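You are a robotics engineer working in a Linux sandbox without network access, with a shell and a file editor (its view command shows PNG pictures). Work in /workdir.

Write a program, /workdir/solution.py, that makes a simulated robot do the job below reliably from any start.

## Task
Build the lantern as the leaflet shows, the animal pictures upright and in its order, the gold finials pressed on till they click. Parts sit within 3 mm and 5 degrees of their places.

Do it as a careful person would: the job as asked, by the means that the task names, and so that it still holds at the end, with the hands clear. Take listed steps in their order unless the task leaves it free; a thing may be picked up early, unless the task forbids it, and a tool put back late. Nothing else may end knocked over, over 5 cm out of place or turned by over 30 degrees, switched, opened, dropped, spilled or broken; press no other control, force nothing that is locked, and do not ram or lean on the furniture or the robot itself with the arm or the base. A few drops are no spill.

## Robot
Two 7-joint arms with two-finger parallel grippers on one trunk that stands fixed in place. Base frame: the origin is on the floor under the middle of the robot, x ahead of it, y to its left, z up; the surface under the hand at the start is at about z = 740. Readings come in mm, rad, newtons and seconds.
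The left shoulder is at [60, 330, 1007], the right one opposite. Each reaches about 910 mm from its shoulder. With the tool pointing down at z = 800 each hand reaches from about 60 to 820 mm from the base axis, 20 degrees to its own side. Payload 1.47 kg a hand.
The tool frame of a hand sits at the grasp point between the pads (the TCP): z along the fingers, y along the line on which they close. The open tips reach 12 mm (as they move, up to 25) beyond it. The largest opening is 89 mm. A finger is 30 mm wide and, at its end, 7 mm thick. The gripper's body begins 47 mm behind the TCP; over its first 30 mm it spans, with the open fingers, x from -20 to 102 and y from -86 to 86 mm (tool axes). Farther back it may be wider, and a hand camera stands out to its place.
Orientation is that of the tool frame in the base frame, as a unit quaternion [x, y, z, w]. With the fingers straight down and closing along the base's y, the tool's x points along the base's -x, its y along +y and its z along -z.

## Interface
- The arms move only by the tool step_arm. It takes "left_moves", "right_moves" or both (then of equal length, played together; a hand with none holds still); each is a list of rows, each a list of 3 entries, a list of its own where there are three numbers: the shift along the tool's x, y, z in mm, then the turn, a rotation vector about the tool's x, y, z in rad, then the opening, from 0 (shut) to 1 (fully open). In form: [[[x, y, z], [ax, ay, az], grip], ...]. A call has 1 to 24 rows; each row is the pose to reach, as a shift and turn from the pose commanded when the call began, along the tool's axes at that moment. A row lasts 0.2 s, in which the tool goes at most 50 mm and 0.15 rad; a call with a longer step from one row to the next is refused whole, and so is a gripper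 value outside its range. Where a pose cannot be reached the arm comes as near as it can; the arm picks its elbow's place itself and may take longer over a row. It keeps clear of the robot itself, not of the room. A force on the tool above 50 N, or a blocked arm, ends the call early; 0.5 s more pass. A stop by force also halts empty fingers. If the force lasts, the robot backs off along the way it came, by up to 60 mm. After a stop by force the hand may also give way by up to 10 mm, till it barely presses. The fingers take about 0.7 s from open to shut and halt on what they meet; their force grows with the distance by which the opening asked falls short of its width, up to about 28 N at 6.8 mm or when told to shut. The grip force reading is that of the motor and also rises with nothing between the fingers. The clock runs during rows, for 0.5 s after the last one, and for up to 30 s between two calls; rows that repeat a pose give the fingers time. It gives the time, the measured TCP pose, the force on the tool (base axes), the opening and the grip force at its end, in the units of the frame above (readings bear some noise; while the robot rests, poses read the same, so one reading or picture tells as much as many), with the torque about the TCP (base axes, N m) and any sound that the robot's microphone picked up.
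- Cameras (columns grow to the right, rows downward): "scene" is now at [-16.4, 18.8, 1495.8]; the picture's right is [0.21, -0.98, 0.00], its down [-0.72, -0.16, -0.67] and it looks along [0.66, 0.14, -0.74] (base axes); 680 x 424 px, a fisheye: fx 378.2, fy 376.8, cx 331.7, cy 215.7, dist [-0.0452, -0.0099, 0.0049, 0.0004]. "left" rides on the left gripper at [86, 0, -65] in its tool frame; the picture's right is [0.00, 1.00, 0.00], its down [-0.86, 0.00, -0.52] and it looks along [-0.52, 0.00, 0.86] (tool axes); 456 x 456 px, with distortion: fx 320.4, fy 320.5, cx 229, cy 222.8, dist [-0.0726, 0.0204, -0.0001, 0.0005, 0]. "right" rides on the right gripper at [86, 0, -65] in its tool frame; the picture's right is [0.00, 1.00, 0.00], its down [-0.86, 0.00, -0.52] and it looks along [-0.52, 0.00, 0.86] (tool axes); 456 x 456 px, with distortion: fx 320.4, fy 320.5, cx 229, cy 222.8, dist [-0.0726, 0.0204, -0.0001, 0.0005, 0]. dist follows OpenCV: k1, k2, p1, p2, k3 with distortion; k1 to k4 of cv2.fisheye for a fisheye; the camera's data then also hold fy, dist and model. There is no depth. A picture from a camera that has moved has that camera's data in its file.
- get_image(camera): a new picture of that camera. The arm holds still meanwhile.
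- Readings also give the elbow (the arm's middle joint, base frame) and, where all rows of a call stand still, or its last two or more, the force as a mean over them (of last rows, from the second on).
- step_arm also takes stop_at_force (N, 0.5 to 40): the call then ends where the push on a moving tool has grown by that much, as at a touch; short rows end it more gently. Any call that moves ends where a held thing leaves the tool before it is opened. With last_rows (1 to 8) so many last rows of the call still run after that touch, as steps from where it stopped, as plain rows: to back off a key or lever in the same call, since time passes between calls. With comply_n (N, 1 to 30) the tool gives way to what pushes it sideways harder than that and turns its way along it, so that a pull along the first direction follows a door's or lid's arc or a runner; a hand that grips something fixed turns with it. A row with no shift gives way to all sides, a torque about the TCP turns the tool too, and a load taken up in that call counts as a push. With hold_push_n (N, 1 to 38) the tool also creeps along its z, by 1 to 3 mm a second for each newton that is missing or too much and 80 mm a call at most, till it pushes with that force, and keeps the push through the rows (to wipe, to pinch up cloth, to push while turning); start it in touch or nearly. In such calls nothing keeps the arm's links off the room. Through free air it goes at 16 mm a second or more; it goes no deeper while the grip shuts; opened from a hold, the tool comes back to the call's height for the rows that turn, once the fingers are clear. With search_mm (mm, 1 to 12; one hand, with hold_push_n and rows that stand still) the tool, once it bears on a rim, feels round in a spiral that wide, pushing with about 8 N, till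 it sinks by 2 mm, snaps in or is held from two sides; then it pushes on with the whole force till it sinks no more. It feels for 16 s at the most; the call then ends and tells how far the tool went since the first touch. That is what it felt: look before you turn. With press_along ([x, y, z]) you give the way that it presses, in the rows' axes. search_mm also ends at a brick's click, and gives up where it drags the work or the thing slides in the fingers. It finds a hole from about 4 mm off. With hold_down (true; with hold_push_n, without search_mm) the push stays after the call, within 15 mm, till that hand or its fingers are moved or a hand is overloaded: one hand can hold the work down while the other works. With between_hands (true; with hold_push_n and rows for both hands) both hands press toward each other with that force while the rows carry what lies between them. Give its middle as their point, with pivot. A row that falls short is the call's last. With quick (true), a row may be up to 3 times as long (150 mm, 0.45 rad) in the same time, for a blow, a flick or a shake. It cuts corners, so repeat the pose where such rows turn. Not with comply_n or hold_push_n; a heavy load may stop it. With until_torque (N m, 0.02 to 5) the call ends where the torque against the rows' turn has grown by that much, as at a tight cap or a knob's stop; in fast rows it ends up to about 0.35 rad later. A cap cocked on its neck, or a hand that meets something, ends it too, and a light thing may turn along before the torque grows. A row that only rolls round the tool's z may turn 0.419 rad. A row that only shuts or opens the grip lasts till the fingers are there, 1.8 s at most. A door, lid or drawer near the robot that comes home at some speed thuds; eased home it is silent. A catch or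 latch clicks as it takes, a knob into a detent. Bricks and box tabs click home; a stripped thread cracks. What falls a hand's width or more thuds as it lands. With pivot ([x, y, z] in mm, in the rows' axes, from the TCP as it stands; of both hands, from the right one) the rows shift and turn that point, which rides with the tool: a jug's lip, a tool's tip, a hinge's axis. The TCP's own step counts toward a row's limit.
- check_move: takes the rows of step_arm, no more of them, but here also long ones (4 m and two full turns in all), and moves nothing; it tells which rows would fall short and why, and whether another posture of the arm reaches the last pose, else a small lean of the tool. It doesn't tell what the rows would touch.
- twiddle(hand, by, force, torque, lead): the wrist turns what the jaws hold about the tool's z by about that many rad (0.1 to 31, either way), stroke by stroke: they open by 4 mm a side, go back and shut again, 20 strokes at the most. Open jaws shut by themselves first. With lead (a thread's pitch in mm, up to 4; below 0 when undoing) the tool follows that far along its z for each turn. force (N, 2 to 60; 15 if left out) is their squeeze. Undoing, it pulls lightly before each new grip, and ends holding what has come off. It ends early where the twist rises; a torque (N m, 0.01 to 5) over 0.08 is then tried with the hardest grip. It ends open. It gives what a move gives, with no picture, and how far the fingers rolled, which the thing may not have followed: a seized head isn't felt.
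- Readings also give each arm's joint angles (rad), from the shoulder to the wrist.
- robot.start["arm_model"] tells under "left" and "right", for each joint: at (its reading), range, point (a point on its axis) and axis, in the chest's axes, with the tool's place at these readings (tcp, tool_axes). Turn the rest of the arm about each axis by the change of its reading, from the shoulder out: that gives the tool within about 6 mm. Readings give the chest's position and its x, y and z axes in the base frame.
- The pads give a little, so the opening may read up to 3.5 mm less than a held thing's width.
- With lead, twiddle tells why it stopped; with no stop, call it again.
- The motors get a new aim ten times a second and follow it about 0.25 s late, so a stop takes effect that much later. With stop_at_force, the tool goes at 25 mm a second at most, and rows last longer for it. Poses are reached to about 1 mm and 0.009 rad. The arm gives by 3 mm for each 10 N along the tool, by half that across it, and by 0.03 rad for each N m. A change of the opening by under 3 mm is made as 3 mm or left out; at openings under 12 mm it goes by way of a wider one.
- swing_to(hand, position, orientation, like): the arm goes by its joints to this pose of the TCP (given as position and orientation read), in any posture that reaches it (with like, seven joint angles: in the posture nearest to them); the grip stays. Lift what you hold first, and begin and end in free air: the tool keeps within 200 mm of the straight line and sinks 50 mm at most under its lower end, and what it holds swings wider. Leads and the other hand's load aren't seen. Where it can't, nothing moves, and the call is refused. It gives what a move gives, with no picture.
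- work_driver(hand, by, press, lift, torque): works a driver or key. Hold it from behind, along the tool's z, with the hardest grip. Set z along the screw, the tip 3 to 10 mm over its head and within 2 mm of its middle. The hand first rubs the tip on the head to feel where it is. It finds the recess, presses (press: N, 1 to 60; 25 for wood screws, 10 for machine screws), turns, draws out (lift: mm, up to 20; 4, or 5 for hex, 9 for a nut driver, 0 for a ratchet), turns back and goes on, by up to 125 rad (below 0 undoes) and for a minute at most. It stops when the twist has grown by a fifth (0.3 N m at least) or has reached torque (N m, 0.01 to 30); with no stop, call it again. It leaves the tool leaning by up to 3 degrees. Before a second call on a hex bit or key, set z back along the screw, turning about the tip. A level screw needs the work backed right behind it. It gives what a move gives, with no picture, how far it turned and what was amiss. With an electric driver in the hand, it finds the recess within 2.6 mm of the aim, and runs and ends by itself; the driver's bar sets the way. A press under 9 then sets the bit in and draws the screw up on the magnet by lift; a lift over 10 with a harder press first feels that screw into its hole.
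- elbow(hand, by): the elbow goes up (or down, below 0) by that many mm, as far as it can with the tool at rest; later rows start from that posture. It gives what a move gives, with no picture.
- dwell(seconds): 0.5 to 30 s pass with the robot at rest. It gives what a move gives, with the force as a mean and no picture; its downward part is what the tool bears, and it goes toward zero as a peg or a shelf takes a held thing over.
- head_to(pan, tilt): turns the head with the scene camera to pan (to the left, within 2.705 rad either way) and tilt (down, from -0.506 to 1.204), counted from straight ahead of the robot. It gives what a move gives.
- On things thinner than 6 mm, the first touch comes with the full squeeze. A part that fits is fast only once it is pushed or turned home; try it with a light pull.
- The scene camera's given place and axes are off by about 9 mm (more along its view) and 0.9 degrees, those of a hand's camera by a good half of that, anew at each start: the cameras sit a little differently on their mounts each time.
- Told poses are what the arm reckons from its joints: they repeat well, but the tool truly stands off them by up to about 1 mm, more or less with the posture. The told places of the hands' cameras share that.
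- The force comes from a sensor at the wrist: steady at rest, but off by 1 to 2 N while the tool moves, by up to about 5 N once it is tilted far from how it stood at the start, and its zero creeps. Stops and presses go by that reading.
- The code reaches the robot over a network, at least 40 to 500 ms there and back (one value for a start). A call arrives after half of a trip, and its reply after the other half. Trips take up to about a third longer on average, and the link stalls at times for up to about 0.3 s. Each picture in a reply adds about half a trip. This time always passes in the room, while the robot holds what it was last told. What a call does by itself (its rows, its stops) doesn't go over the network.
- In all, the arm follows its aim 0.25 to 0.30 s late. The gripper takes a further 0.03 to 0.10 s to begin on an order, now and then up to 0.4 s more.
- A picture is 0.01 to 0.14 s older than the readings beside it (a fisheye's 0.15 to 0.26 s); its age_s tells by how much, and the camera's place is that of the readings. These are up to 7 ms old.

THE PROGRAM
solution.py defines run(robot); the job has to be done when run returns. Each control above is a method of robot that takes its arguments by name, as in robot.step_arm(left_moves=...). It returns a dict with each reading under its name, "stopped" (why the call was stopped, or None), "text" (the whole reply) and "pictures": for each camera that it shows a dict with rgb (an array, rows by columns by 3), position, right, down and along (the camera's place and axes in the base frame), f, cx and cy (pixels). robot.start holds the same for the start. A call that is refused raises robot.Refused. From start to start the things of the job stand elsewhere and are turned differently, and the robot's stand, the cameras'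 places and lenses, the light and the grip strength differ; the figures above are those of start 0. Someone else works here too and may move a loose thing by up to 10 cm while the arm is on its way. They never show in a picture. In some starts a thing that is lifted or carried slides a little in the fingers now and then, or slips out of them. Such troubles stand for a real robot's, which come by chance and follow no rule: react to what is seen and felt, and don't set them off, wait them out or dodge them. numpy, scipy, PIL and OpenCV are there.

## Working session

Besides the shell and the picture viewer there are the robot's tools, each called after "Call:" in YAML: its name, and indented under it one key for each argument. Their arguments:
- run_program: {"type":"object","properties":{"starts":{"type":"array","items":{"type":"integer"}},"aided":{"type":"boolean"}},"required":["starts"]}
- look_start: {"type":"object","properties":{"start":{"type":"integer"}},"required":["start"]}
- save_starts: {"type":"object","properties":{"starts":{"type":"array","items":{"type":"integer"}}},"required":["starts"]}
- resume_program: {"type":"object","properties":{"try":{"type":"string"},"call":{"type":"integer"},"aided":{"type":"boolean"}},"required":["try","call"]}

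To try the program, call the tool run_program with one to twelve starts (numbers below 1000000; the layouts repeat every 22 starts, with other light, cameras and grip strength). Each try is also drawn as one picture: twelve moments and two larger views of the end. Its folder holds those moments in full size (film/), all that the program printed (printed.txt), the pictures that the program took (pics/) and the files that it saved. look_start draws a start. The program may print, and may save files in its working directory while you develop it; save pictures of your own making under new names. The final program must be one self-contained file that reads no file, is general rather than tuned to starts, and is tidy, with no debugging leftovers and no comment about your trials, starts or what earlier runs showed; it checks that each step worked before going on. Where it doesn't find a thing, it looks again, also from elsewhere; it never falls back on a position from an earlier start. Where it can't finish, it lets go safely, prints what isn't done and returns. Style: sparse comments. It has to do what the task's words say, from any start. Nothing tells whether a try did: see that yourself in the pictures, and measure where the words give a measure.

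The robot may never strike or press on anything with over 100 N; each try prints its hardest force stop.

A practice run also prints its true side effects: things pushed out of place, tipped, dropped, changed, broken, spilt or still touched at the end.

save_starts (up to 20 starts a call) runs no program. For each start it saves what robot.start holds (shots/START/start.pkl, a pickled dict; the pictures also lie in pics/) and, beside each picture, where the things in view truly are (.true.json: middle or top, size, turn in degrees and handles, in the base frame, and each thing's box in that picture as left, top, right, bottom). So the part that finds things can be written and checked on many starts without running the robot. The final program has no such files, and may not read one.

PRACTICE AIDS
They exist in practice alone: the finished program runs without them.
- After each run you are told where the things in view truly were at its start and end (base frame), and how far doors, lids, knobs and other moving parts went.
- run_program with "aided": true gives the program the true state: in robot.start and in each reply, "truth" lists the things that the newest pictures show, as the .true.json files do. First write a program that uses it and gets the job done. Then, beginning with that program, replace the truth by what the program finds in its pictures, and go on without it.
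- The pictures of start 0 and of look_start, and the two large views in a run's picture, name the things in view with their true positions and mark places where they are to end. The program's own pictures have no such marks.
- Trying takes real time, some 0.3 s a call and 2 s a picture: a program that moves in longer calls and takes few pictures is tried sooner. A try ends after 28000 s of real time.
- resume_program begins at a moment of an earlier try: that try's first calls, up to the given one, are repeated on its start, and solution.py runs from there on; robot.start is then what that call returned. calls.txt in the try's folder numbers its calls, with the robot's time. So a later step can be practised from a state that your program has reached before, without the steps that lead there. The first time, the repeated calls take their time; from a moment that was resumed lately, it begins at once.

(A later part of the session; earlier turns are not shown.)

```bash
cd /workdir && cat stage/e_world.py stage/f_plan.py
```

```text
# ---------------------------------------------------------------- what stands where

class Thing:
    def __init__(self, shape, T):
        self.shape, self.T, self.home = shape, T, T
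        self.failed = []

    @property
    def middle(self):
        return apply(self.T, self.shape.middle)


class World:
    def __init__(self):
        self.things = []
        self.low, self.high = vec(150, -700), vec(1150, 900)

    def add(self, shape, T):
        self.things.append(Thing(shape, T))
        return self.things[-1]

    def others(self, *without):
        return [(t.shape, t.T) for t in self.things if t not in without]

    def groups(self, *without):
        return [(shape.blocks, T) for shape, T in self.others(*without)]

    def on_table(self, points, margin=0.0):
        return ((points[:, :2] > self.low + margin) & (points[:, :2] < self.high - margin)).all(1)

    def find_table(self, view):
        grid = np.stack(np.meshgrid(np.arange(100, 1300, 4.0), np.arange(-900, 1100, 4.0), [TABLE]), -1)[:, :, 0]
        uv = np.float32(view.project(grid).reshape(grid.shape[:2] + (2,)))
        tones = cv2.blur(cv2.remap(view.tones, uv, None, cv2.INTER_LINEAR, borderValue=(1, 1, 1)), (3, 3))
        wood = (np.abs(tones[..., 0] + tones[..., 1]) < 0.19) & (tones[..., 2] > -0.7)
        _, labels = cv2.connectedComponents(cv2.morphologyEx(np.uint8(wood), cv2.MORPH_OPEN, np.ones((7, 7))))
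        top = labels == 1 + np.argmax(np.bincount(labels.ravel(), minlength=2)[1:])
        x, y = (np.ma.array(grid[..., k], mask=~top) for k in (0, 1))
        self.low = vec(np.percentile(x.min(1).compressed(), 35), np.percentile(y.min(0).compressed(), 30))
        self.high = vec(np.percentile(x.max(1).compressed(), 90), np.percentile(y.max(0).compressed(), 70))

    def fit(self, views, shape, starts, frame, sigma, reach, without=(), close=False):
        """The best fit, and its pose, from starts that may be off by sigma along and about the axes of a frame."""
        views = [v for v in views if v.inside(v.project(apply(starts[0], shape.middle)), -60)[0]] or views
        sights = [Sight(v, shape, self.others(*without), close) for v in views]
        found = []
        for start in starts:
            def moved(x):
                return frame @ nudge(x) @ inv(frame) @ start

            fit = Fit(sights, lambda x: [inv(v.T) @ moved(x) for v in views], sigma, reach)
            found.append((fit, moved(fit.x)))
        return max(found, key=lambda f: f[0].score)

    def slide(self, views, shape, T, reach, without=()):
        """Fit a thing's place and turn on its level."""
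        return self.fit(views, shape, [T], pose(apply(T, shape.middle)), (10, 10, 0, 0, 0, 0.2), reach, without)

    def find(self, views, shape, rests, count=1, near=None, leads=None):
        """(score, pose) for up to `count` things of that shape which aren't known yet, the clearest first."""
        groups = self.groups()
        taken = Boxes(groups)

        def allowed(points):
            return self.on_table(points) & (near is None or np.hypot(*(points - near[0]).T[:2]) < near[1])

        def distinct(found):
            kept = []
            for score, T in sorted(found, key=lambda f: -f[0]):
                if all(norm(apply(T, shape.middle) - apply(other, shape.middle)) > 20 for _, other in kept):
                    kept.append((score, T))
            return kept

        searches = [Search(view, shape, rests, groups) for view in views]
        hints = []
        for search in searches[:leads]:
            for _, T in distinct(search.candidates(allowed))[:count + 5]:
                contrast, share = np.array([s.correlate(T, 3)[:2] for s in searches]).T
                hints.append((contrast @ share / (share.sum() + 0.1), T))
        rated = []
        for contrast, T in distinct(hints)[:count + 4]:
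            fit, T = self.slide(views, shape, T, 6 * max(s.shrink for s in searches))
            if contrast > 0.1 and taken.gaps(apply(T, [shape.middle])).min() > 6:
                rated.append((contrast * fit.score, T))
        return [found for found in distinct(rated)[:count] if found[0] > 0.05]

    def survey(self, views):
        """Add what stands around the base, the large things first so that they explain their pictures."""
        def place(shape, rests, count=1, leads=None):
            return [self.add(shape, T) for _, T in self.find(views, shape, rests, count, leads=leads)]

        place(LEAFLET, [level((0, 0, TABLE), rad(a)) @ turn(rad(31) * EY) for a in range(-15, 16, 5)], leads=1)
        for shape in (CARTON, PAD):
            place(shape, standing(0, np.pi, 12), leads=1)
        for _, T in self.find(views, POST_ROW, standing(9, np.pi, 24), leads=4):
            self.add(RACK, shift(z=TABLE - T[2, 3]) @ T)
            for k in (-1.5, -0.5, 0.5, 1.5):
                self.add(POST, T @ shift(k * POST_SPACING))
        panes = [pane for name in ('dog', 'bear', 'cat', 'rabbit') for pane in place(PANES[name], KINDS[name].rests)]
        for a, b in combinations(panes, 2):
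            if abs(norm(a.middle - b.middle) - PANE_SPACING) < 15:
                self.add(STAND, level(np.r_[(a.middle + b.middle)[:2] / 2, TABLE], heading(a.middle - b.middle)))
        for frame in place(FRAME, KINDS['frame'].rests):
            self.add(REST, shift(z=TABLE - frame.T[2, 3]) @ frame.T)
        for name, count in (('roof', 1), ('candle', 1), ('rail', 4), ('finial', 4)):
            place(KINDS[name].shape, KINDS[name].rests, count)


# ---------------------------------------------------------------- planning

HOVER = 75.0
LOOK = 25.0


class Hold:
    """An arm with one grip on a part that is, or counts as being, at the pose T."""

    def __init__(self, cost, arm, grip, T):
        self.cost, self.arm, self.grip, self.T = cost, arm, grip, T

    @property
    def tool(self):
        return self.T @ self.grip


class Room:
    """What the arms have to keep clear of just now, and the ways that this leaves them."""

    def __init__(self, world, arms, groups):
        wall = block((-500, 1500), (world.low[1] - 235, world.low[1] - 35), (0, 2500))
        self.world, self.arms, self.groups = world, arms, groups
        self.boxes = Boxes(groups + [([wall], np.eye(4))])

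    def gaps(self, arm, q, points, radii, enough):
        """Distances of the points on the hand, and of the arm, from the things; and of all from the table."""
        T, joints, _ = arm.chain.forward(q)
        points = apply(T, points)
        limbs = np.array([joints[3], (joints[3] + joints[4]) / 2, joints[4], joints[6]])
        thick = vec(122, 90, 70, 55)
        return (np.r_[self.boxes.gaps(points, radii, enough), self.boxes.gaps(limbs, thick, enough)],
                min((points[:, 2] - radii).min(), (limbs[:, 2] - thick).min()) - TABLE)

    def stance(self, arm, T, gap, rise):
        """The cost of coming down to the tool pose T from `rise` above it."""
        points, radii = hand_points(gap, 6)
        if (apply(T, points)[:, 2] - radii).min() < TABLE + 0.7:
            return np.inf
        q, cost = arm.chain.posture(raised(T, rise)), 0.0
        for height in (rise, rise / 2, 15, 0):
            q = None if q is None else arm.chain.solve(raised(T, height), q)
            if q is None or abs(q[6]) > arm.chain.high[6] - 0.1:
                return np.inf
            gaps = self.gaps(arm, q, points, radii, 12)[0]
            if gaps.min() < 0.3:
                return np.inf
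            cost = max(cost, (above(10 - gaps) ** 2).sum() / 25 + 6 * above(0.85 - q[3]))
        return cost

    def hold(self, kind, arm, grip, T, rise=None):
        """The best way to take a part at T or, coming from `rise` above, to put it there."""
        gap, best = kind.release if rise else kind.opening, Hold(np.inf, arm, grip, T)
        for (cost, askew), S in product(kind.askew[:1] if rise else kind.askew, kind.turns):
            if cost < best.cost:
                there = T @ askew @ S
                lift = TABLE + 1.2 - apply(there @ grip, hand_points(gap, 6)[0])[:, 2].min()
                there = raised(there, lift) if cost and 0 < lift < 6 else there
                cost += self.stance(arm, there @ grip, gap, rise or HOVER)
                best = Hold(cost, arm, grip, there) if cost < best.cost else best
        return best

    def holds(self, kind, T, rise=None, failed=()):
        """All the workable holds at T, the cheapest first."""
        found = []
        for (cost, grip), arm in product(kind.grips, self.arms):
            found.append(self.hold(kind, arm, grip, T, rise))
            found[-1].cost += cost / 2 + 2 * sum(h.arm is arm and h.grip is grip for h in failed)
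        return sorted((h for h in found if h.cost < np.inf), key=lambda h: h.cost)

    def match(self, kind, holds, T, rise=None, bound=np.inf):
        """The cheapest of the holds that also works at T: the cost of both, that hold and the one at T."""
        best = bound, None, None
        for hold in holds:
            if hold.cost < best[0]:
                other = self.hold(kind, hold.arm, hold.grip, T, rise)
                if hold.cost + other.cost < best[0]:
                    best = hold.cost + other.cost, hold, other
        return best

    def spots(self, kind):
        """Poses in which a part can be set down on the table for a while, those between the arms first."""
        grid = np.array([(x, y, TABLE + 10) for x in np.arange(90, 400, 50) + self.world.low[0]
                         for y in np.arange(self.world.low[1] + 200, self.world.high[1] - 200, 50)])
        grid = grid[self.boxes.distances(grid).min(0) > norm(kind.shape.points.max(0)[:2]) + 45]
        grid = grid[np.argsort(np.hypot(grid[:, 0] - 400, grid[:, 1]))[:12]]
        return [[shift(x, y) @ rest for rest in kind.rests] for x, y, _ in grid]

    def relay(self, kind, takes, puts):
        """The cost and the four holds for going by way of the table."""
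        best = np.inf, None
        for n, poses in enumerate(self.spots(kind)):
            if best[0] < takes[0].cost + puts[0].cost + 2 + 2 * n:
                break
            for T in poses:
                second, put, again = self.match(kind, puts[:4], T, None, best[0] - takes[0].cost)
                if put:
                    first, take, down = self.match(kind, takes[:4], T, HOVER, best[0] - second)
                    best = (first + second, [take, down, again, put]) if take else best
        return best

    def handover(self, kind, takes, puts):
        """The cost and the four holds for passing a pane from hand to hand."""
        best = np.inf, None
        for take, put, x in product(takes, puts, (400, 460)):
            if take.arm is put.arm or take.cost + put.cost >= best[0] or take.grip[0, 3] < 25:
                continue
            T = level((x, 0, TABLE + 180), np.pi / 2 * np.sign(take.arm.chain.shoulder[1]))
            give = Hold(self.stance(take.arm, T @ take.grip, kind.opening, 20), take.arm, take.grip, T)
            beside = Room(self.world, self.arms, self.groups + [(hand_blocks(kind.release), give.tool)])
            again = beside.hold(kind, put.arm, put.grip, T)
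            cost = take.cost + give.cost + again.cost + put.cost
            best = (cost, [take, give, again, put]) if cost < best[0] else best
        return best

    def vantage(self, arm, point, distance, lean=0.0, side=0.0, spin=0.0):
        """A tool pose from which the camera looks at the point; `side` and `spin` count from straight outward."""
        out = point - arm.chain.shoulder
        side += heading(out)
        for back, more in sorted(product((0, 12, 25, 40), range(-120, 121, 30)), key=lambda c: c[0] + abs(c[1]) / 2):
            R = rot(lean * cross(EZ, vec(np.cos(side), np.sin(side), 0)) + rad(back) * unit(cross(out, EZ)))
            camera = pose(point, R) @ from_above((0, 0, 0), heading(out) + spin + rad(more)) @ turn(np.pi / 2 * EZ)
            T = camera @ shift(z=-distance) @ inv(MOUNT)
            q = arm.chain.posture(T)
            if q is not None and q[3] > 0.75 and self.gaps(arm, q, *hand_points(89, 20), 40)[0].min() > 20:
                return T
        return None

    def lifts(self, arm, T, q):
        """Straight ways up from T, or back along the tool: for each its end and the postures on it."""
        inward = unit((arm.chain.shoulder - pos(T)) * (1, 1, 0))
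        found = [(T, [q])]
        for height in (60, 130, 200):
            for way in (EZ, EZ + 0.3 * inward, EZ + 0.6 * inward, EZ - T[:3, 2]):
                top, postures = shift(*(height / way[2] * way)) @ T, [q]
                for S in between(T, top, 20) if arm.chain.posture(top) is not None else ():
                    postures.append(None if postures[-1] is None else arm.chain.solve(S, postures[-1]))
                if len(postures) > 1 and postures[-1] is not None:
                    found.append((top, postures))
        return found

    def route(self, arm, goal, load):
        """A way to the goal: the pose to rise to, the postures to swing through and the pose to sink from."""
        points, radii = hand_points(round(arm.opening), 20)
        points, radii = np.vstack([points, load]), np.r_[radii, np.zeros(len(load))]

        def clearance(postures):
            return min(min(gaps.min(), table) for gaps, table in (self.gaps(arm, q, points, radii, 30) for q in postures))

        def ends(T, q):
            """The roomiest lift to each height, and how much tighter it is than T itself."""
            here, best = min(clearance([q]), 10), {}
            for top, postures in self.lifts(arm, T, q):
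                height, room = round(top[2, 3] - T[2, 3]), clearance(postures)
                if room > min(here, 2) - 1 and above(here - room) < best.get(height, (np.inf,))[0] - 1:
                    best[height] = above(here - room), top, postures[-1]
            return here, best

        last = arm.chain.posture(goal)
        if last is None:
            raise Trouble('out of reach for the %s arm' % arm.name)
        (start, ups), (end, downs) = ends(arm.aim, arm.q), ends(goal, last)
        hub = arm.chain.posture(from_above(arm.chain.shoulder + (370, -0.3 * arm.chain.shoulder[1], 130), 0))
        best = -np.inf, None
        for by_hub, (up, down) in product((False, True), sorted(product(ups, downs), key=sum)):
            (loss, A, first), (more, B, _) = ups[up], downs[down]
            postures = [first, arm.chain.posture(B)]
            if by_hub:
                postures.insert(1, np.r_[hub[:6], (first[6] + postures[1][6]) / 2])
            room = clearance(np.vstack([np.linspace(a, b, 2 + int(np.abs(a - b).max() / 0.05))
                                        for a, b in zip(postures, postures[1:])]))
            if room > min(start, end, 7) - 1 and room - 2 * max(loss, more) > best[0] + 1:
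                best = room - 2 * max(loss, more), (A, postures, B)
            if best[0] > 20:
                break
        if best[1] is None:
            raise Trouble('no free way for the %s arm' % arm.name)
        return best[1]


def plan(world, arms, kind, parts, places):
    """Which of the parts goes to which of the places, and the holds on its way: two for each carry."""
    rooms = {part: Room(world, arms, world.groups(part)) for part in parts}
    takes = ({arm.part: [Hold(0.0, arm, arm.grip, arm.part.T)] for arm in arms if arm.part} or
             {part: rooms[part].holds(kind, part.T, failed=part.failed) for part in parts})
    parts = sorted((p for p in takes if takes[p]), key=lambda p: takes[p][0].cost)
    best = np.inf, None
    for part, (k, T) in product(parts, enumerate(places)):
        cost, take, put = rooms[part].match(kind, takes[part], T, max(kind.entry + LOOK, HOVER), best[0])
        best = (cost, (part, k, [take, put])) if take else best
    if best[0] > 7 and kind.shape not in (POST, FRAME):
        for part, (k, T) in product(parts, enumerate(places)):
            puts = rooms[part].holds(kind, T, max(kind.entry + LOOK, HOVER))
            by_way = rooms[part].handover if kind.shape in PANES.values() else rooms[part].relay
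            cost, holds = by_way(kind, takes[part], puts) if puts else (np.inf, None)
            if holds:
                best = min(best, (cost + 4, (part, k, holds)), key=lambda option: option[0])
                break
    if best[1] is None:
        raise Trouble('no grip reaches it')
    return best[1]
```

```bash
cd /workdir && cat stage/g_job.py
```

```text
# ---------------------------------------------------------------- looking and getting about

PARKS = {'left': from_above((260, 540, 1100), rad(45)), 'right': from_above((400, -330, 1100), 0)}
OVERVIEW = {'left': ((-200, 450), (60, 420), (100, 90), (-200, 70)), 'right': ((-190, -350), (70, -330))}
WRIST = block(55, 55, (-330, -190))


class Worker:
    def __init__(self, robot):
        self.bot, self.world = Bot(robot), World()
        self.cameras = {name: Camera() for name in ('scene', 'left', 'right')}
        self.unexplored = [([block(2000, 2000, (0, 170))], shift(z=TABLE))]
        self.base, self.built = None, {}

    def look(self, arm=None):
        """A view from an arm's camera or, without one, from the head."""
        name = arm.name if arm else 'scene'
        self.bot.call('dwell', seconds=0.5)
        picture = self.bot.call('get_image', camera=name)['pictures'][name]
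        axes = np.column_stack([picture[key] for key in ('right', 'down', 'along')])
        told = arm.at @ MOUNT if arm else pose(picture['position'], rot(rotvec(axes)))
        hands = [(finger_blocks(a.gap + 2.8 * bool(a.part)) + BODY * (a is not arm), a.at) for a in self.bot.arms]
        return View(picture, told, self.cameras[name], hands)

    def room(self, arm, *without):
        other = self.bot.other(arm)
        return Room(self.world, self.bot.arms, self.world.groups(arm.part, *without) + self.unexplored +
                    [(hand_blocks(other.gap) + [WRIST], other.at)])

    def go(self, arm, goal):
        distance, bend = apart(arm.aim, goal)
        if distance > 10 or bend > 0.06:
            load = apply(arm.part.T, skin(arm.part.shape.blocks, 12)) if arm.part else np.zeros((0, 3))
            A, postures, B = self.room(arm).route(arm, goal, apply(inv(arm.at), np.vstack([load, load - 12 * EZ])))
            if A is not arm.aim:
                arm.move(A, within=5)
            steps = [q for a, b in zip(postures, postures[1:])
                     for q in np.linspace(a, b, 2 + int(np.abs(a - b)[:6].max() / 0.9))[1:]]
            for q in steps[:-1]:
                arm.swing(arm.chain.forward(q)[0], q)
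            arm.swing(B, steps[-1])
        if apart(arm.aim, goal)[0] > 2:
            arm.move(goal)

    def park(self, arm):
        self.go(arm, PARKS[arm.name])

    def travel(self, arm, goal):
        other = self.bot.other(arm)
        if not other.part:
            self.park(other)
        self.go(arm, goal)

    def views_of(self, arm, *aims):
        """Views from those of the vantages that the arm can get to."""
        views = []
        for aim in aims:
            T = self.room(arm).vantage(arm, *aim)
            try:
                if T is not None:
                    self.travel(arm, T)
                    views.append(self.look(arm))
            except Lost:
                raise
            except Trouble as trouble:
                print('skipped a view:', trouble)
        return views

    def overview(self, arm):
        middle = (self.world.low + self.world.high) / 2
        return self.views_of(arm, *[(np.r_[middle + spot, TABLE], 450) for spot in OVERVIEW[arm.name]])

    def scene(self):
        for arm in self.bot.arms:
            self.park(arm)
        return self.look()

    def calibrate(self, arm, views):
        """Find how the camera sits on the hand, from the open fingertips and from the base seen from all round."""
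        middle, ring = pos(self.base.T) + DECK * EZ, rad(vec(0, 72, 144, -144, -72))
        views = views + self.views_of(arm, *[(middle + 45 * vec(np.sin(a), np.cos(a), 0), 320, rad(20), a, spin)
                                             for a, spin in zip(ring, rad(vec(0, 70, 130, -130, -70)))])
        camera, sigma = self.cameras[arm.name], (5, 5, 8, 0.008, 0.008, 0.008)
        tips = [Sight(view, OPEN_TIPS) for view in views[-4:]]
        for sight in tips:
            sight.screens = Boxes([(KNUCKLES, sight.view.told @ inv(MOUNT))])
        first = Fit(tips, lambda x: [inv(MOUNT @ nudge(x))] * len(tips), sigma, 30).x
        camera.fix = nudge(first)
        views = [v for v in views if v.inside(v.project(middle), 20)[0]]
        B = self.world.slide(views, BASE, self.base.T, 22, [self.base])[1]

        def poses(x):
            fix, base = nudge(x[:6]), B @ level(x[6:9], x[9])
            return ([inv(MOUNT @ fix)] * len(tips) +
                    [inv(shift(*off) @ view.told @ fix) @ base for view, off in zip(views, x[10:].reshape(-1, 3))])

        fit = Fit(tips + [Sight(view, BASE) for view in views], poses,
                  sigma + (3, 3, 0.6, 0.01) + (0.35,) * 3 * len(views), 7, first)
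        if len(views) < 3 or fit.score < 0.5:
            raise Trouble('the %s camera does not show the base clearly' % arm.name)
        camera.fix, self.base.T = nudge(fit.x[:6]), B @ level((fit.x[6], fit.x[7], 0), fit.x[9])

    def find_base(self, views):
        for view in views:
            for score, T in self.world.find([view], BASE, standing(0, np.pi / 2, 6)):
                if score > 0.2:
                    return level(pos(T), wrap(yaw_of(T), np.pi / 2))
        raise Trouble('the base is not to be seen')

    def survey(self):
        self.bot.call('head_to', pan=0.15, tilt=0.85)
        self.world.find_table(self.look())
        views = [self.scene()]
        self.world.find_table(views[0])
        self.world.things, self.base = [], None
        for arm in self.bot.arms:
            arm.jaws(FULL_GAP)
            own = self.overview(arm)
            views += own
            self.base = self.base or self.world.add(BASE, self.find_base(views))
            self.calibrate(arm, own)
        head = views[0]
        head.camera.fix = nudge(Fit([Sight(head, BASE)], lambda x: [inv(head.told @ nudge(x)) @ self.base.T],
                                    (5, 5, 8, 0.012, 0.012, 0.012), 15).x)
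        self.world.survey(views)
        self.built, self.unexplored = {self.base: np.eye(4)}, []

    def loose(self, kind):
        return [t for t in self.world.things if t.shape is kind.shape and t not in self.built]

    def free_arm(self, point):
        arm = min((a for a in self.bot.arms if not a.part), key=lambda a: norm(point - a.chain.shoulder))
        arm.jaws(FULL_GAP)
        return arm

    def views_around(self, point):
        point = np.r_[point[:2], TABLE]
        return self.views_of(self.free_arm(point), (point, 420), (point, 420, rad(20), np.pi / 2))

    def sweep(self):
        """Look all over the table for the parts that aren't known."""
        views = [self.scene()]
        for arm in self.bot.arms:
            if not arm.part:
                arm.jaws(FULL_GAP)
                views += self.overview(arm)
        for kind in KINDS.values():
            missing = len(kind.places) - sum(t.shape is kind.shape for t in self.world.things)
            for _, T in self.world.find(views, kind.shape, kind.rests, missing) if missing > 0 else ():
                self.world.add(kind.shape, T)

    def seek(self, kind, part):
        """Look for a part that went astray: first around where it was, then all over the table."""
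        self.world.things.remove(part)
        views = self.views_around(part.middle)
        found = views and self.world.find(views, kind.shape, kind.rests, near=(part.middle, 160))
        if found and found[0][0] > 0.1:
            self.world.add(kind.shape, found[0][1])
        else:
            self.sweep()

    def seek_lantern(self):
        views = self.views_around(pos(self.base.T))
        things, self.world.things = self.world.things, [t for t in self.world.things if t not in self.built]
        try:
            self.shift_lantern(self.find_base(views))
        finally:
            self.world.things = things

    def shift_lantern(self, B):
        for thing, place in self.built.items():
            thing.T = raised(B, TABLE - B[2, 3]) @ place

    def sharpen(self, view, part, T):
        """Of the level poses around T, the one at which most of the part's edges show."""
        sight, middle = Sight(view, part.shape, self.world.others(part), True), pose(apply(T, part.shape.middle))
        shifts = apply(turn(yaw_of(view.T) * EZ), np.mgrid[-4:4.1:0.4, -8:8.1:0.4, :1].reshape(3, -1).T)
        turned = [middle @ turn(rad(a) * EZ) @ inv(middle) @ T for a in (0, -2, 2)]
        shown = np.array([sight.evidence(S, shifts) for S in turned])
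        a, k = np.unravel_index(np.argmax(shown), shown.shape)
        return shift(*shifts[k]) @ turned[a]

    def locate(self, kind, part, view):
        """Measure a loose part, or one in the other hand, from close by."""
        T, middle = part.T, shift(*kind.shape.middle)
        starts, frame, sigma = [T], pose(part.middle), (6, 6, 0.2, 0, 0, 0.15)
        if any(arm.part is part for arm in self.bot.arms):
            frame, sigma = T @ middle, (1.5, 1.5, 2, 0.01, 0.01, 0.01)
        elif kind.shape in PANES.values():
            frame, sigma = T, (6, 4, 0.2, 0.06, 0, 0.1)
        elif kind.shape is FINIAL:
            starts.append(T @ middle @ turn(np.pi * EX) @ inv(middle))
        T = self.world.fit([view], kind.shape, starts, frame, sigma, 22, [part])[1]
        T = self.sharpen(view, part, T)
        fit, T = self.world.fit([view], kind.shape, [T], frame, np.array(sigma) / 3, 3, [part], True)
        if fit.score < 0.45 or fit.count < 20:
            raise Lost(part)
        return T

    def measure_held(self, arm, view):
        """Measure how the part lies in the fingers, in which it may have slid down."""
        part, side = arm.part, arm.at[:3, 1]
        ahead, doubt = unit(cross(side, EZ)), 3 if part.shape is FINIAL else 0.8
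        tips = apply(arm.at, hand_points(round(arm.gap), 20)[0])[:, 2].min()
        depth = np.clip(apply(part.T, part.shape.points)[:, 2].max() - tips - 4, 1, 22)
        along, down = np.mgrid[-4 * doubt:4 * doubt:0.25, -3 - above(arm.slid):depth:0.25].reshape(2, -1, 1)
        shifts = along * ahead - down * EZ
        shown = Sight(view, part.shape, self.world.others(part), True).evidence(part.T, shifts, 0)
        unlikely = 0.02 * (along / doubt) ** 2 + 0.03 * np.minimum(np.abs(down), 2) ** 2
        T = shift(*shifts[np.argmax(shown / max(shown.max(), 4) - unlikely.ravel())]) @ part.T
        frame = pose(apply(arm.at, 12 * EZ), np.column_stack([ahead, side, cross(ahead, side)]))
        fit, T = self.world.fit([view], part.shape, [T], frame, (0.2, 0.4, 0.3, 0.015, 0.003, 0.008), 3, [part], True)
        if fit.score > 0.3:
            arm.slid += part.T[2, 3] - T[2, 3]
            part.T, arm.grip = T, inv(T) @ arm.at

    def measure_lantern(self, view):
        """The pose of the base as this view and its arm have it; once the frame is on, that counts."""
        top = [t for t in self.built if t.shape is FRAME]
        marks = top or [t for t in self.built if t.shape in (BASE, POST)]
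        sights = [Sight(view, t.shape, self.world.others(t), bool(top)) for t in marks]
        B = self.base.T
        fit = Fit(sights, lambda x: [inv(view.T) @ B @ level(x[:3], x[3]) @ self.built[t] for t in marks],
                  (3, 3, 0.5, 0.015), 10)
        if fit.score < 0.4:
            raise Lost(self.base)
        B = B @ level(fit.x[:3], fit.x[3])
        self.shift_lantern(B)
        return B

    def shows(self, part, view):
        """Whether the view shows a built-in part at its place."""
        middle = shift(*part.shape.middle)
        goal = self.measure_lantern(view) @ self.built[part]
        fit, T = self.world.fit([view], part.shape, [goal], goal @ middle, (1, 1, 1, 0.015, 0.015, 0.02), 5, [part], True)
        distance, bend = apart(T @ middle, goal @ middle)
        return fit.score > 0.5 and distance < 2.5 and bend < 0.06


# ---------------------------------------------------------------- building

class Guess:
    """Where an opening may truly lie, counted from its measured place, after the tries that missed it."""

    spots = np.mgrid[-5:5.1:0.25, -5:5.1:0.25].reshape(2, -1).T

    def __init__(self):
        self.chance = (1 + (self.spots ** 2).sum(1) / 5) ** -3

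    def fits(self, offsets):
        return np.exp(-(((self.spots - offsets[..., None, :]) / 1.1) ** 4).sum(-1))

    def best(self):
        return self.spots[np.argmax(self.fits(self.spots) @ self.chance)]

    def missed(self, offset, end):
        """`end` is 1 or -1 where the part bore on that end of its x axis, else 0."""
        self.chance *= 1 - 0.9 * self.fits(offset)
        if end:
            self.chance *= np.where(end * (offset - self.spots)[:, 0] > 0.6, 1, 0.1)


class Builder(Worker):
    def take(self, kind, part, hold, planned):
        """Take the part, which the hold expects to be at the pose `planned`."""
        arm, giver, relative = hold.arm, self.bot.other(hold.arm), inv(planned) @ hold.T
        part.failed.append(hold)
        self.travel(arm, raised(part.T @ relative @ hold.grip, HOVER))
        arm.jaws(kind.opening)
        T = self.locate(kind, part, self.look(arm))
        distance, bend = apart(part.T @ relative @ hold.grip, T @ relative @ hold.grip)
        tool = T @ relative @ hold.grip
        if giver.part is not part:
            part.T = part.home = T
            if distance > 15 or bend > 0.25 or self.room(arm, part).stance(arm, tool, kind.opening, HOVER) == np.inf:
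                raise Trouble('it lies otherwise than it seemed')
        arm.move(raised(tool, HOVER - 12), step=6)
        if arm.feel(tool, 5, 5):
            arm.withdraw(60 * EZ)
            raise Trouble('the fingers met something on their way down')
        arm.jaws(0)
        if abs(arm.gap - kind.width) > 1.5 + kind.width / 15:
            arm.jaws(kind.opening)
            arm.withdraw(HOVER * EZ)
            raise Trouble('the fingers missed it')
        if giver.part is part:
            giver.let_go(kind.opening)
            giver.withdraw(-HOVER * giver.at[:3, 2])
        gripped = T @ relative
        gripped = shift(*(apply(T, kind.shape.middle) - apply(gripped, kind.shape.middle))) @ gripped
        off = inv(tool) @ arm.at
        arm.part, arm.width, arm.slid, part.failed = part, arm.gap, 0.0, []
        arm.grip = inv(gripped) @ tool @ pose(pos(off) * (1, 0, 1), rot(rotvec(off[:3, :3]) * EY))
        arm.withdraw(HOVER * EZ)

    def lower(self, arm, goal, height, force):
        """Bring the held part down on its goal from a height till it bears; gives how far above the goal it is."""
        tool = goal @ arm.grip
        start = raised(arm.at, above(tool[2, 3] + height + 9 - arm.at[2, 3]))
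        arm.send([start] + between(start, raised(tool, height + 9), 8) + [raised(tool, height + h) for h in (7, 5)])
        arm.feel(raised(tool, -10), force, 2.5)
        return arm.part.T[2, 3] - goal[2, 3]

    def set_down(self, kind, arm, T):
        part = arm.part
        self.travel(arm, raised(T, 2 * LOOK) @ arm.grip)
        self.measure_held(arm, self.look(arm))
        self.lower(arm, T, 12, 4)
        arm.let_go(kind.release)
        part.T = T
        arm.withdraw(HOVER * EZ)

    def put_aside(self, kind, arm):
        """Put the held part back where it came from or, failing that, on a free spot."""
        room = self.room(arm)
        for T in [arm.part.home] + [T for poses in room.spots(kind) for T in poses]:
            hold = room.hold(kind, arm, arm.grip, T, HOVER)
            if hold.cost < 10:
                return self.set_down(kind, arm, hold.T)
        raise Trouble('there is no room to put it down')

    def bearing_end(self, arm):
        """Lean a little on a part that has caught: 1 or -1 for the end of its x axis that bears, else 0."""
        force, moment = arm.force, arm.moment
        arm.feel(raised(arm.aim, -4), 15, 2)
        push = max(arm.force[2] - force[2], 2)
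        point = pos(arm.at) + 1000 * cross(EZ, arm.moment - moment) / push
        end = apply(inv(arm.part.T), point)[0]
        return np.sign(end) * (abs(end) > 20)

    def seat(self, kind, arm, place):
        """Feel the held part into its place and let go; tells whether it surely went all the way."""
        part = arm.part
        self.travel(arm, raised(self.base.T @ place, kind.entry + LOOK) @ arm.grip)
        view = self.look(arm)
        self.measure_held(arm, view)
        goal = self.measure_lantern(view) @ place
        guess, height, measured = Guess(), kind.entry, np.inf
        origin = goal @ arm.grip
        for _ in range(10):
            aim = goal @ shift(*guess.best())
            aim[:2, 3] += (pos(origin) - pos(goal @ arm.grip))[:2]
            height = self.lower(arm, aim, height, kind.push)
            if height > 2.5 and abs(height - measured) > 2.5:
                self.measure_held(arm, self.look(arm))
                height = measured = part.T[2, 3] - goal[2, 3]
            past = height + arm.slid < kind.ledge - 4
            if past or height < 3.5:
                break
            offset = (goal[:3, :3].T @ (pos(arm.at) - pos(origin)))[:2]
            guess.missed(offset, self.bearing_end(arm) if kind.shape is RAIL else 0)
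        else:
            arm.withdraw((kind.entry + LOOK - height) * EZ)
            raise Trouble('it does not go in')
        if height > 2.5:
            arm.feel(raised(arm.at, -height - 12), 12, 2.5)
            height = part.T[2, 3] - goal[2, 3]
        arm.let_go(kind.release)
        self.built[part], part.T = place, self.base.T @ place
        arm.withdraw(HOVER * EZ)
        return past and abs(height) < 2.5

    def press(self, part, near, forces):
        """Press on a built-in part with the shut fingertips, harder each time, till it clicks.

        Gives how far its top then stands above its place.
        """
        low, high = max(part.shape.blocks, key=lambda b: b[1, 2])
        top, clicks = apply(part.T, np.r_[(low + high)[:2] / 2, high[2]]), self.bot.clicks
        options = []
        for arm, spin in product(self.bot.arms, rad(np.arange(0, 360, 30))):
            T = from_above(top, heading(top - arm.chain.shoulder) + spin) @ shift(z=-reach_of_tips(0))
            cost = self.room(arm, part).stance(arm, T, 0, HOVER) + abs(np.sin(spin)) - np.cos(spin) / 4 + 2 * (arm is not near)
            options.append((cost, arm, T))
        cost, arm, T = min(options, key=lambda option: option[0])
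        if cost == np.inf:
            raise Trouble('the fingertips cannot get at it')
        arm.jaws(0)
        self.travel(arm, raised(T, 35))
        height = 20
        for force in (*forces, 0):
            arm.send([raised(arm.at, 3), raised(T, height + 10), raised(T, height + 7), raised(T, height + 5)])
            arm.feel(raised(T, -12), 3, 2.5)
            height = arm.at[2, 3] - T[2, 3]
            if not force or height < -5 or self.bot.clicks > clicks:
                break
            arm.feel(raised(arm.at, -50), force, 2)
        arm.withdraw(50 * EZ)
        return height

    def secure(self, kind, part, arm, sure, clicks):
        """Check a part that has been let go at its place, and press it home where that is needed."""
        seen = self.shows(part, self.look(arm))
        if kind.shape is FINIAL and self.bot.clicks == clicks:
            height = self.press(part, arm, (15, 25, 35, 40))
        elif not (sure and seen):
            height = self.press(part, arm, (10,))
        else:
            return
        if abs(height) > 3.5:
            del self.built[part]
            part.T = raised(part.T, max(height, 0))
            raise Trouble('it stands too high') if height > 0 else Lost(part)
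        if kind.shape is FINIAL and self.bot.clicks == clicks:
            print('a finial was pressed as hard as can be, but was not heard to click')

    def install(self, kind, places):
        """Bring one part to one of the places; gives the number of that place."""
        if not self.loose(kind):
            self.sweep()
        if not self.loose(kind):
            raise Trouble('it is not to be seen')
        B = self.base.T
        part, k, holds = plan(self.world, self.bot.arms, kind, self.loose(kind), [B @ place for place in places])
        if not holds[0].arm.part:
            self.take(kind, part, holds[0], part.T)
        if len(holds) > 2:
            _, down, again, _ = holds
            if kind.shape in PANES.values():
                self.travel(down.arm, down.T @ down.arm.grip)
                self.measure_held(down.arm, self.look(down.arm))
            else:
                self.set_down(kind, down.arm, down.T)
            self.take(kind, part, again, down.T)
        arm, clicks = holds[-1].arm, self.bot.clicks
        sure = self.seat(kind, arm, inv(B) @ holds[-1].T)
        self.secure(kind, part, arm, sure, clicks)
        return k

    def recover(self, kind, trouble, tries):
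        holder = next((arm for arm in self.bot.arms if arm.part), None)
        if isinstance(trouble, Lost) and trouble.part is self.base:
            self.seek_lantern()
        elif isinstance(trouble, Lost) and not holder:
            self.seek(kind, trouble.part)
        elif holder and tries % 2 == 0:
            self.put_aside(kind, holder)

    def build(self):
        self.survey()
        for name, kind in KINDS.items():
            places, tries, last = list(kind.places), 0, None
            while places:
                try:
                    if last:
                        self.recover(kind, last, tries)
                    places.pop(self.install(kind, places))
                    tries, last = 0, None
                except Trouble as trouble:
                    print('%s: %s' % (name, trouble))
                    tries, last = tries + 1, trouble
                    if tries > 7:
                        raise
        for arm in self.bot.arms:
            self.park(arm)


def run(robot):
    try:
        Builder(robot).build()
    except Trouble as trouble:
        print('not finished:', trouble)
```

```bash
cd /workdir && cat stage/x_dev.py stage/rp.py stage/ed.py; cat old/v1/t_plan.py; ls runs | tail -8
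```

```text
# ---- development logging
import pickle, time, traceback
np.set_printoptions(precision=1, suppress=True, linewidth=200)
NAMES = {id(k.shape): n for n, k in KINDS.items()}
NAMES.update({id(globals()[n]): n for n in ('BASE', 'LEAFLET', 'CARTON', 'PAD', 'RACK', 'STAND', 'REST', 'POST_ROW')})
DEV = dict(n=0, truth=[], looks=[], t0=time.time(), depth=0, out=None, pics=0)
def P(*a):
    if DEV['out'] is None: DEV['out'] = open('log.txt', 'w')
    _print(*a, file=DEV['out'], flush=True)
import builtins
_print = builtins.print
def print(*a):
    P('!!', *a); _print(*a)
def wrapm(cls, name):
    def deco(f):
        orig = getattr(cls, name)
        setattr(cls, name, lambda *a, **k: f(orig, *a, **k))
    return deco
def err(shape, T):
    key = NAMES[id(shape)]; m = apply(T, shape.middle)
    c = [t for t in DEV['truth'] if key in t['name'] and 'stand' not in t['name'] and 'rack' not in t['name'] and 'rest' not in t['name']]
    if not c: return ''
    t = min(c, key=lambda t: norm(np.array(t['centre']) - m))
    return 'ERR %s' % (m - t['centre'] + (0, 0, 13 * (key == 'candle')))
class Spy:
    def __init__(s, robot): s.r = robot; s.start = robot.start; s.Refused = robot.Refused
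    def __getattr__(s, name):
        def call(**kw):
            DEV['n'] += 1
            r = getattr(s.r, name)(**kw)
            if name == 'get_image':
                t = r.get('truth'); DEV['truth'] = (t['things'] if isinstance(t, dict) else t) or []; DEV['pic'] = r['pictures'][kw['camera']]
            elif name not in ('dwell', 'head_to') or 'heard' in r['text']:
                h = 'right' if 'right_moves' in kw or kw.get('hand') == 'right' else 'left'
                rows = kw.get(h + '_moves', [])
                extra = ' | '.join(l for l in r['text'].split('\n') if l and not l.startswith(('left', 'right', 'time_s', 'chest', 'head')))[:200]
                st = r['stopped'] or ''
                P('  ', DEV['n'], name[:5], h[0], len(rows), kw.get('stop_at_force', ''), 't%.0f' % r['time_s'], np.array(r[h + '_position']), 'F', np.array(r[h + '_force']),
                  'g', r[h + '_finger_gap'], 'STOP' if 'force on the tool changed' in st else st, '' if st and 'heard' not in extra else extra)
            return r
        return call
@wrapm(Worker, 'look')
def _(orig, s, arm=None):
    v = orig(s, arm)
    pic = dict(DEV['pic']); pic['rgb'] = cv2.imencode('.png', np.ascontiguousarray(pic['rgb']))[1]
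    DEV['looks'].append(dict(n=DEV['n'], cam=arm.name if arm else 'scene', pic=pic, told=v.told, hands=v.hands, camera=dict(v.camera.__dict__), truth=DEV['truth'],
        things=[(NAMES[id(t.shape)], t.T.copy(), s.built.get(t)) for t in s.world.things], table=(s.world.low, s.world.high),
        held=[s.world.things.index(a.part) if a.part else None for a in s.bot.arms], q=[a.q for a in s.bot.arms]))
    P(' look', len(DEV['looks']) - 1, arm.name if arm else 'scene', 'call', DEV['n'])
    return v
@wrapm(World, 'find')
def _(orig, s, views, shape, *a, **k):
    DEV['depth'] += 1; r = orig(s, views, shape, *a, **k); DEV['depth'] -= 1
    P(' find', NAMES[id(shape)], [('%.2f' % sc, *np.round(pos(T)[:2]).astype(int).tolist()) for sc, T in r])
    return r
@wrapm(World, 'fit')
def _(orig, s, views, shape, starts, *a, **k):
    f, T = orig(s, views, shape, starts, *a, **k)
    if not DEV['depth']:
        import sys
        D = inv(starts[0]) @ T
        P(' FIT', sys._getframe(2).f_code.co_name, NAMES[id(shape)], '%.2f %d' % (f.score, f.count), 'moved', apply(T, shape.middle) - apply(starts[0], shape.middle),
          'deg', np.degrees(rotvec(D[:3, :3])), 'swell %.2f' % f.swell, err(shape, T))
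    return f, T
_Fit = Fit
class Fit(_Fit):
    def __init__(s, *a, **k):
        _Fit.__init__(s, *a, **k); DEV['fit'] = s
@wrapm(Worker, 'measure_lantern')
def _(orig, s, view, *a):
    try: return orig(s, view, *a)
    finally:
        f = DEV['fit']; P(' LANTERN %.2f %d' % (f.score, f.count), f.x[:3], '%.2f deg' % np.degrees(f.x[3]), 'swell %.2f' % f.swell, '->', pos(s.base.T)[:2], '%.2f' % np.degrees(yaw_of(s.base.T)))
@wrapm(Worker, 'measure_held')
def _(orig, s, arm, view):
    m = arm.part.middle; T = arm.part.T.copy(); DEV['depth'] += 1; orig(s, arm, view); DEV['depth'] -= 1; f = DEV['fit']
    P(' HELD', NAMES[id(arm.part.shape)], '%.2f %d' % (f.score, f.count), 'moved', arm.part.middle - m, 'deg', np.degrees(f.x[3:]), err(arm.part.shape, arm.part.T), 'was', err(arm.part.shape, T))
@wrapm(Worker, 'calibrate')
def _(orig, s, arm, views):
    try: return orig(s, arm, views)
    finally:
        f = DEV['fit']; P(' CAL', arm.name, '%.2f %d' % (f.score, f.count), f.x[:3], np.degrees(f.x[3:6]).round(2).tolist(), 'spread', f.spread[:3].round(2).tolist(), np.degrees(f.spread[3:6]).round(2).tolist(),
          'base', pos(s.base.T)[:2], 'z %.2f yaw %.2f swell %.2f' % (f.x[8], np.degrees(yaw_of(s.base.T)), f.swell))
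@wrapm(World, 'find_table')
def _(orig, s, v):
    orig(s, v); P(' table', s.low, s.high)
@wrapm(Builder, 'lower')
def _(orig, s, arm, goal, height, force, *a):
    r = orig(s, arm, goal, height, force, *a); P(' LOWER', NAMES[id(arm.part.shape)], 'from %.0f short %.1f slid %.1f' % (height, r, arm.slid), 'off', pos(arm.part.T)[:2] - pos(goal)[:2]); return r
@wrapm(Builder, 'bearing_end')
def _(orig, s, arm):
    m = arm.moment; r = orig(s, arm); P(' END', r, (arm.moment - m).round(2).tolist()); return r
@wrapm(Guess, 'missed')
def _(orig, s, offset, end):
    orig(s, offset, end); P(' MISSED', offset, 'next', s.best())
@wrapm(Builder, 'press')
def _(orig, s, part, *a):
    c = s.bot.clicks; r = orig(s, part, *a); P(' PRESS', NAMES[id(part.shape)], 'height %.1f clicks' % r, s.bot.clicks - c); return r
@wrapm(Builder, 'shows')
def _(orig, s, part, *a):
    r = orig(s, part, *a)
    if not r: P(' NOT SHOWN')
    return r
_plan = plan
def plan(world, arms, kind, parts, places):
    t = time.time(); part, k, holds = _plan(world, arms, kind, parts, places)
    P('PLAN', NAMES[id(kind.shape)], pos(part.T)[:2].round(), '->', pos(places[k])[:2].round(), ['%s%d:%.1f' % (h.arm.name[0], ([g[1] is h.grip for g in kind.grips] + [True]).index(True), h.cost) for h in holds],
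      '%.0fs' % (time.time() - t), 'call', DEV['n'], 'real %.0f' % (time.time() - DEV['t0']))
    return part, k, holds
_run = run
def run(robot):
    DEV.update(n=0, truth=[], looks=[], t0=time.time(), depth=0, out=None)
    try: _run(Spy(robot))
    except Exception: P(traceback.format_exc()); _print('EXCEPTION')
    finally:
        P('END real %.0f calls %d' % (time.time() - DEV['t0'], DEV['n'])); pickle.dump(DEV['looks'], open('looks.pkl', 'wb'))
import pickle,glob,sys,os,json
import numpy as np
sys.path.insert(0,'/workdir')
from montage import mont
D=os.path.dirname(os.path.abspath(__file__))
for f in ('a_geo.py','b_vision.py','c_models.py','d_arms.py','e_world.py','f_plan.py','g_job.py'):
    exec(compile(open(D+'/'+f).read(),f,'exec'))
np.set_printoptions(precision=1,suppress=True,linewidth=170)
NAMES={id(k.shape):n for n,k in KINDS.items()}; NAMES.update({id(globals()[n]):n for n in('BASE','LEAFLET','CARTON','PAD','RACK','STAND','REST')})
SHAPES={n:(KINDS[n].shape if n in KINDS else globals()[n]) for n in NAMES.values()}
_st=pickle.load(open('/workdir/shots/0/start.pkl','rb'))
class FakeRobot: start=_st
@lru_cache(8)
def looks(run): return pickle.load(open(glob.glob('/workdir/runs/%s*/looks.pkl'%run)[0],'rb'))
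def state(run,i):
    """(worker, view, arm) as at look i"""
    e=looks(run)[i]; w=Builder(FakeRobot()); cam=Camera(); cam.__dict__.update(e['camera'])
    pic=dict(e['pic']); pic['rgb']=cv2.imdecode(pic['rgb'],1)
    w.world.low,w.world.high=e['table']; w.unexplored=[]
    for n,T,place in e['things']:
        t=w.world.add(SHAPES[n],T.copy())
        if n=='BASE': w.base=t
        if place is not None: w.built[t]=place
    for a,h,(blocks,at),q in zip(w.bot.arms,e['held'],e['hands'],e['q']):
        a.at=a.aim=at; a.q=q; a.gap=a.opening=2*blocks[0][0][1]-2.8*(h is not None and int(run[:3])>22)
        if h is not None: a.part=w.world.things[h]; a.grip=inv(a.part.T)@at
    hands=[(finger_blocks(a.gap+2.8*bool(a.part))+BODY*(a.name!=e['cam']),a.at) for a in w.bot.arms]
    v=View(pic,e['told'],cam,hands); v.truth=e['truth']
    return w,v,{a.name:a for a in w.bot.arms}.get(e['cam'])
def truth(v,shape,T):
    key=NAMES[id(shape)]; m=apply(T,shape.middle)
    c=[t for t in v.truth if key in t['name']]
    return min(c,key=lambda t:norm(np.array(t['centre'])-m)) if c else None
def bgr(view,gamma=0.7): return (255*(np.clip(view.rgb[...,::-1],0,255)/255)**gamma).astype(np.uint8).copy()
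def upright(view,im): return im if view.fisheye else im[::-1,::-1].copy()
def draw(sights,Ts,zoom=3,pad=20,crop=True,reach=3,chan=False):
    view=sights[0].view; im=bgr(view)
    if chan: im=cv2.cvtColor(np.uint8(np.clip(view.channel(sights[0].shape.colour)*170,0,255)),cv2.COLOR_GRAY2BGR)
    im=cv2.resize(im,None,fx=zoom,fy=zoom,interpolation=cv2.INTER_CUBIC); alluv=[np.zeros((0,2))]
    for s,T in zip(sights,Ts):
        M=inv(view.T)@T; s.measure(M,reach)
        if not len(s.points): continue
        uv=view.pixels(apply(M,s.points)); r=s.errors(M); alluv.append(uv)
        for p,d,w in zip(uv,r,s.weight):
            c=(0,255,0) if abs(d)<0.6 and w>0.1 else (0,255,255) if abs(d)<1.2 and w>0.1 else (255,0,255) if w>0.1 else (255,128,0)
            cv2.circle(im,tuple(np.rint((p+0.5)*zoom-0.5).astype(int)),0 if zoom<2 else 1,c,-1)
    uv=np.vstack(alluv)
    if crop and len(uv):
        a=np.maximum((uv.min(0)-pad)*zoom,0).astype(int); b=((uv.max(0)+pad)*zoom).astype(int)
        im=im[a[1]:b[1],a[0]:b[0]]
    return upright(view,im)
def wire(v,groups,im=None,zoom=1,col=(0,255,0)):
    im=cv2.resize(bgr(v),None,fx=zoom,fy=zoom,interpolation=cv2.INTER_CUBIC) if im is None else im
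    for blocks,T in groups:
        for b in blocks:
            C=apply(inv(v.T)@T,corners(b))
            for i in range(8):
                for k in (1,2,4):
                    if not i&k:
                        P=C[i]+(C[i|k]-C[i])*np.linspace(0,1,12)[:,None]; P=P[(P[:,2]>5)&(np.hypot(P[:,0],P[:,1])<(1.2 if not v.fisheye else 3)*P[:,2])]
                        if len(P)>1: cv2.polylines(im,[np.rint((v.pixels(P)+0.5)*zoom-0.5).astype(np.int32)],False,col,1)
    return im
def row(ims,out='/workdir/pics/t.png'):
    h=max(i.shape[0] for i in ims); cv2.imwrite(out,np.hstack([cv2.copyMakeBorder(i,0,h-i.shape[0],0,4,0) for i in ims]))
def grid(run,idx,cols=6,size=300,out='/workdir/pics/t.png'):
    ims=[]
    for i in idx:
        w,v,a=state(run,i); im=upright(v,bgr(v)); ims.append(cv2.resize(im,(size,size*im.shape[0]//im.shape[1]),interpolation=cv2.INTER_AREA))
    mont(ims,out,cols,labels=list(idx))
FITS=[]; _Fit=Fit
class Fit(_Fit):
    def __init__(s,*a,**k): _Fit.__init__(s,*a,**k); FITS.append(s)
def sub(f,a,b):
    s=open('/workdir/stage/'+f).read(); assert s.count(a)==1,(f,s.count(a),a); open('/workdir/stage/'+f,'w').write(s.replace(a,b))
def cut(f,a,b,new):
    """replace from start of a up to (not including) b"""
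    s=open('/workdir/stage/'+f).read(); i=s.index(a); j=s.index(b,i) if b else len(s); open('/workdir/stage/'+f,'w').write(s[:i]+new+s[j:])
from t_world import *
st=pickle.load(open('/workdir/shots/0/start.pkl','rb'))
class FakeRobot: start=st
def setup(i):
    lo,hi,th=pickle.load(open('worlds.pkl','rb'))[i]
    W=World(); W.low,W.high=lo,hi
    for n,T in th: W.add(SHAPES[n],T)
    return W,Bot(FakeRobot())
def desc(kind,h):
    k=[i for i,g in enumerate(kind.grips) if g[1] is h[0].grip][0]
    return '%s%d:%.0f+%.0f'%(h[0].arm.name[0].upper(),k,h[0].cost,h[1].cost)
def one(i):
    W,bot=setup(i); B=W.things[0].T; out=[]; t0=time.time()
    for name,kind in KINDS.items():
        parts=[t for t in W.things if t.shape is kind.shape]; places=[B@P for P in kind.places]; s=''
        while places and parts:
            try:
                part,j,h=plan(W,bot.arms,kind,parts,places); d=desc(kind,h)+('>'+desc(kind,h[2:]) if h[2:] else '')
                s+=' '+(d if h[2:] or h[0].cost+h[1].cost>2.5 else d[:2])
            except Trouble:
                part,j=parts[0],0; s+=' FAIL(%d,%d,%d)'%(*pos(part.T)[:2],len(Room(W,bot.arms,W.groups(part)).holds(kind,part.T)))
            parts.remove(part); part.T=places.pop(j)
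        out.append(name[:3]+s)
    return '%s (%d,%d) %.0fs '%(SURVEYS[i][-3:],*pos(B)[:2],time.time()-t0)+'|'.join(out)
if __name__=='__main__':
    from multiprocessing import Pool
    cv2.setNumThreads(1)
    for o in Pool(int(sys.argv[1])).imap(one,[int(a) for a in sys.argv[2:]] or range(22)): print(o,flush=True)
023_start101
023_start103
024_start103
025_start103
026_start0
027_start0
027_start101
027_start103
```

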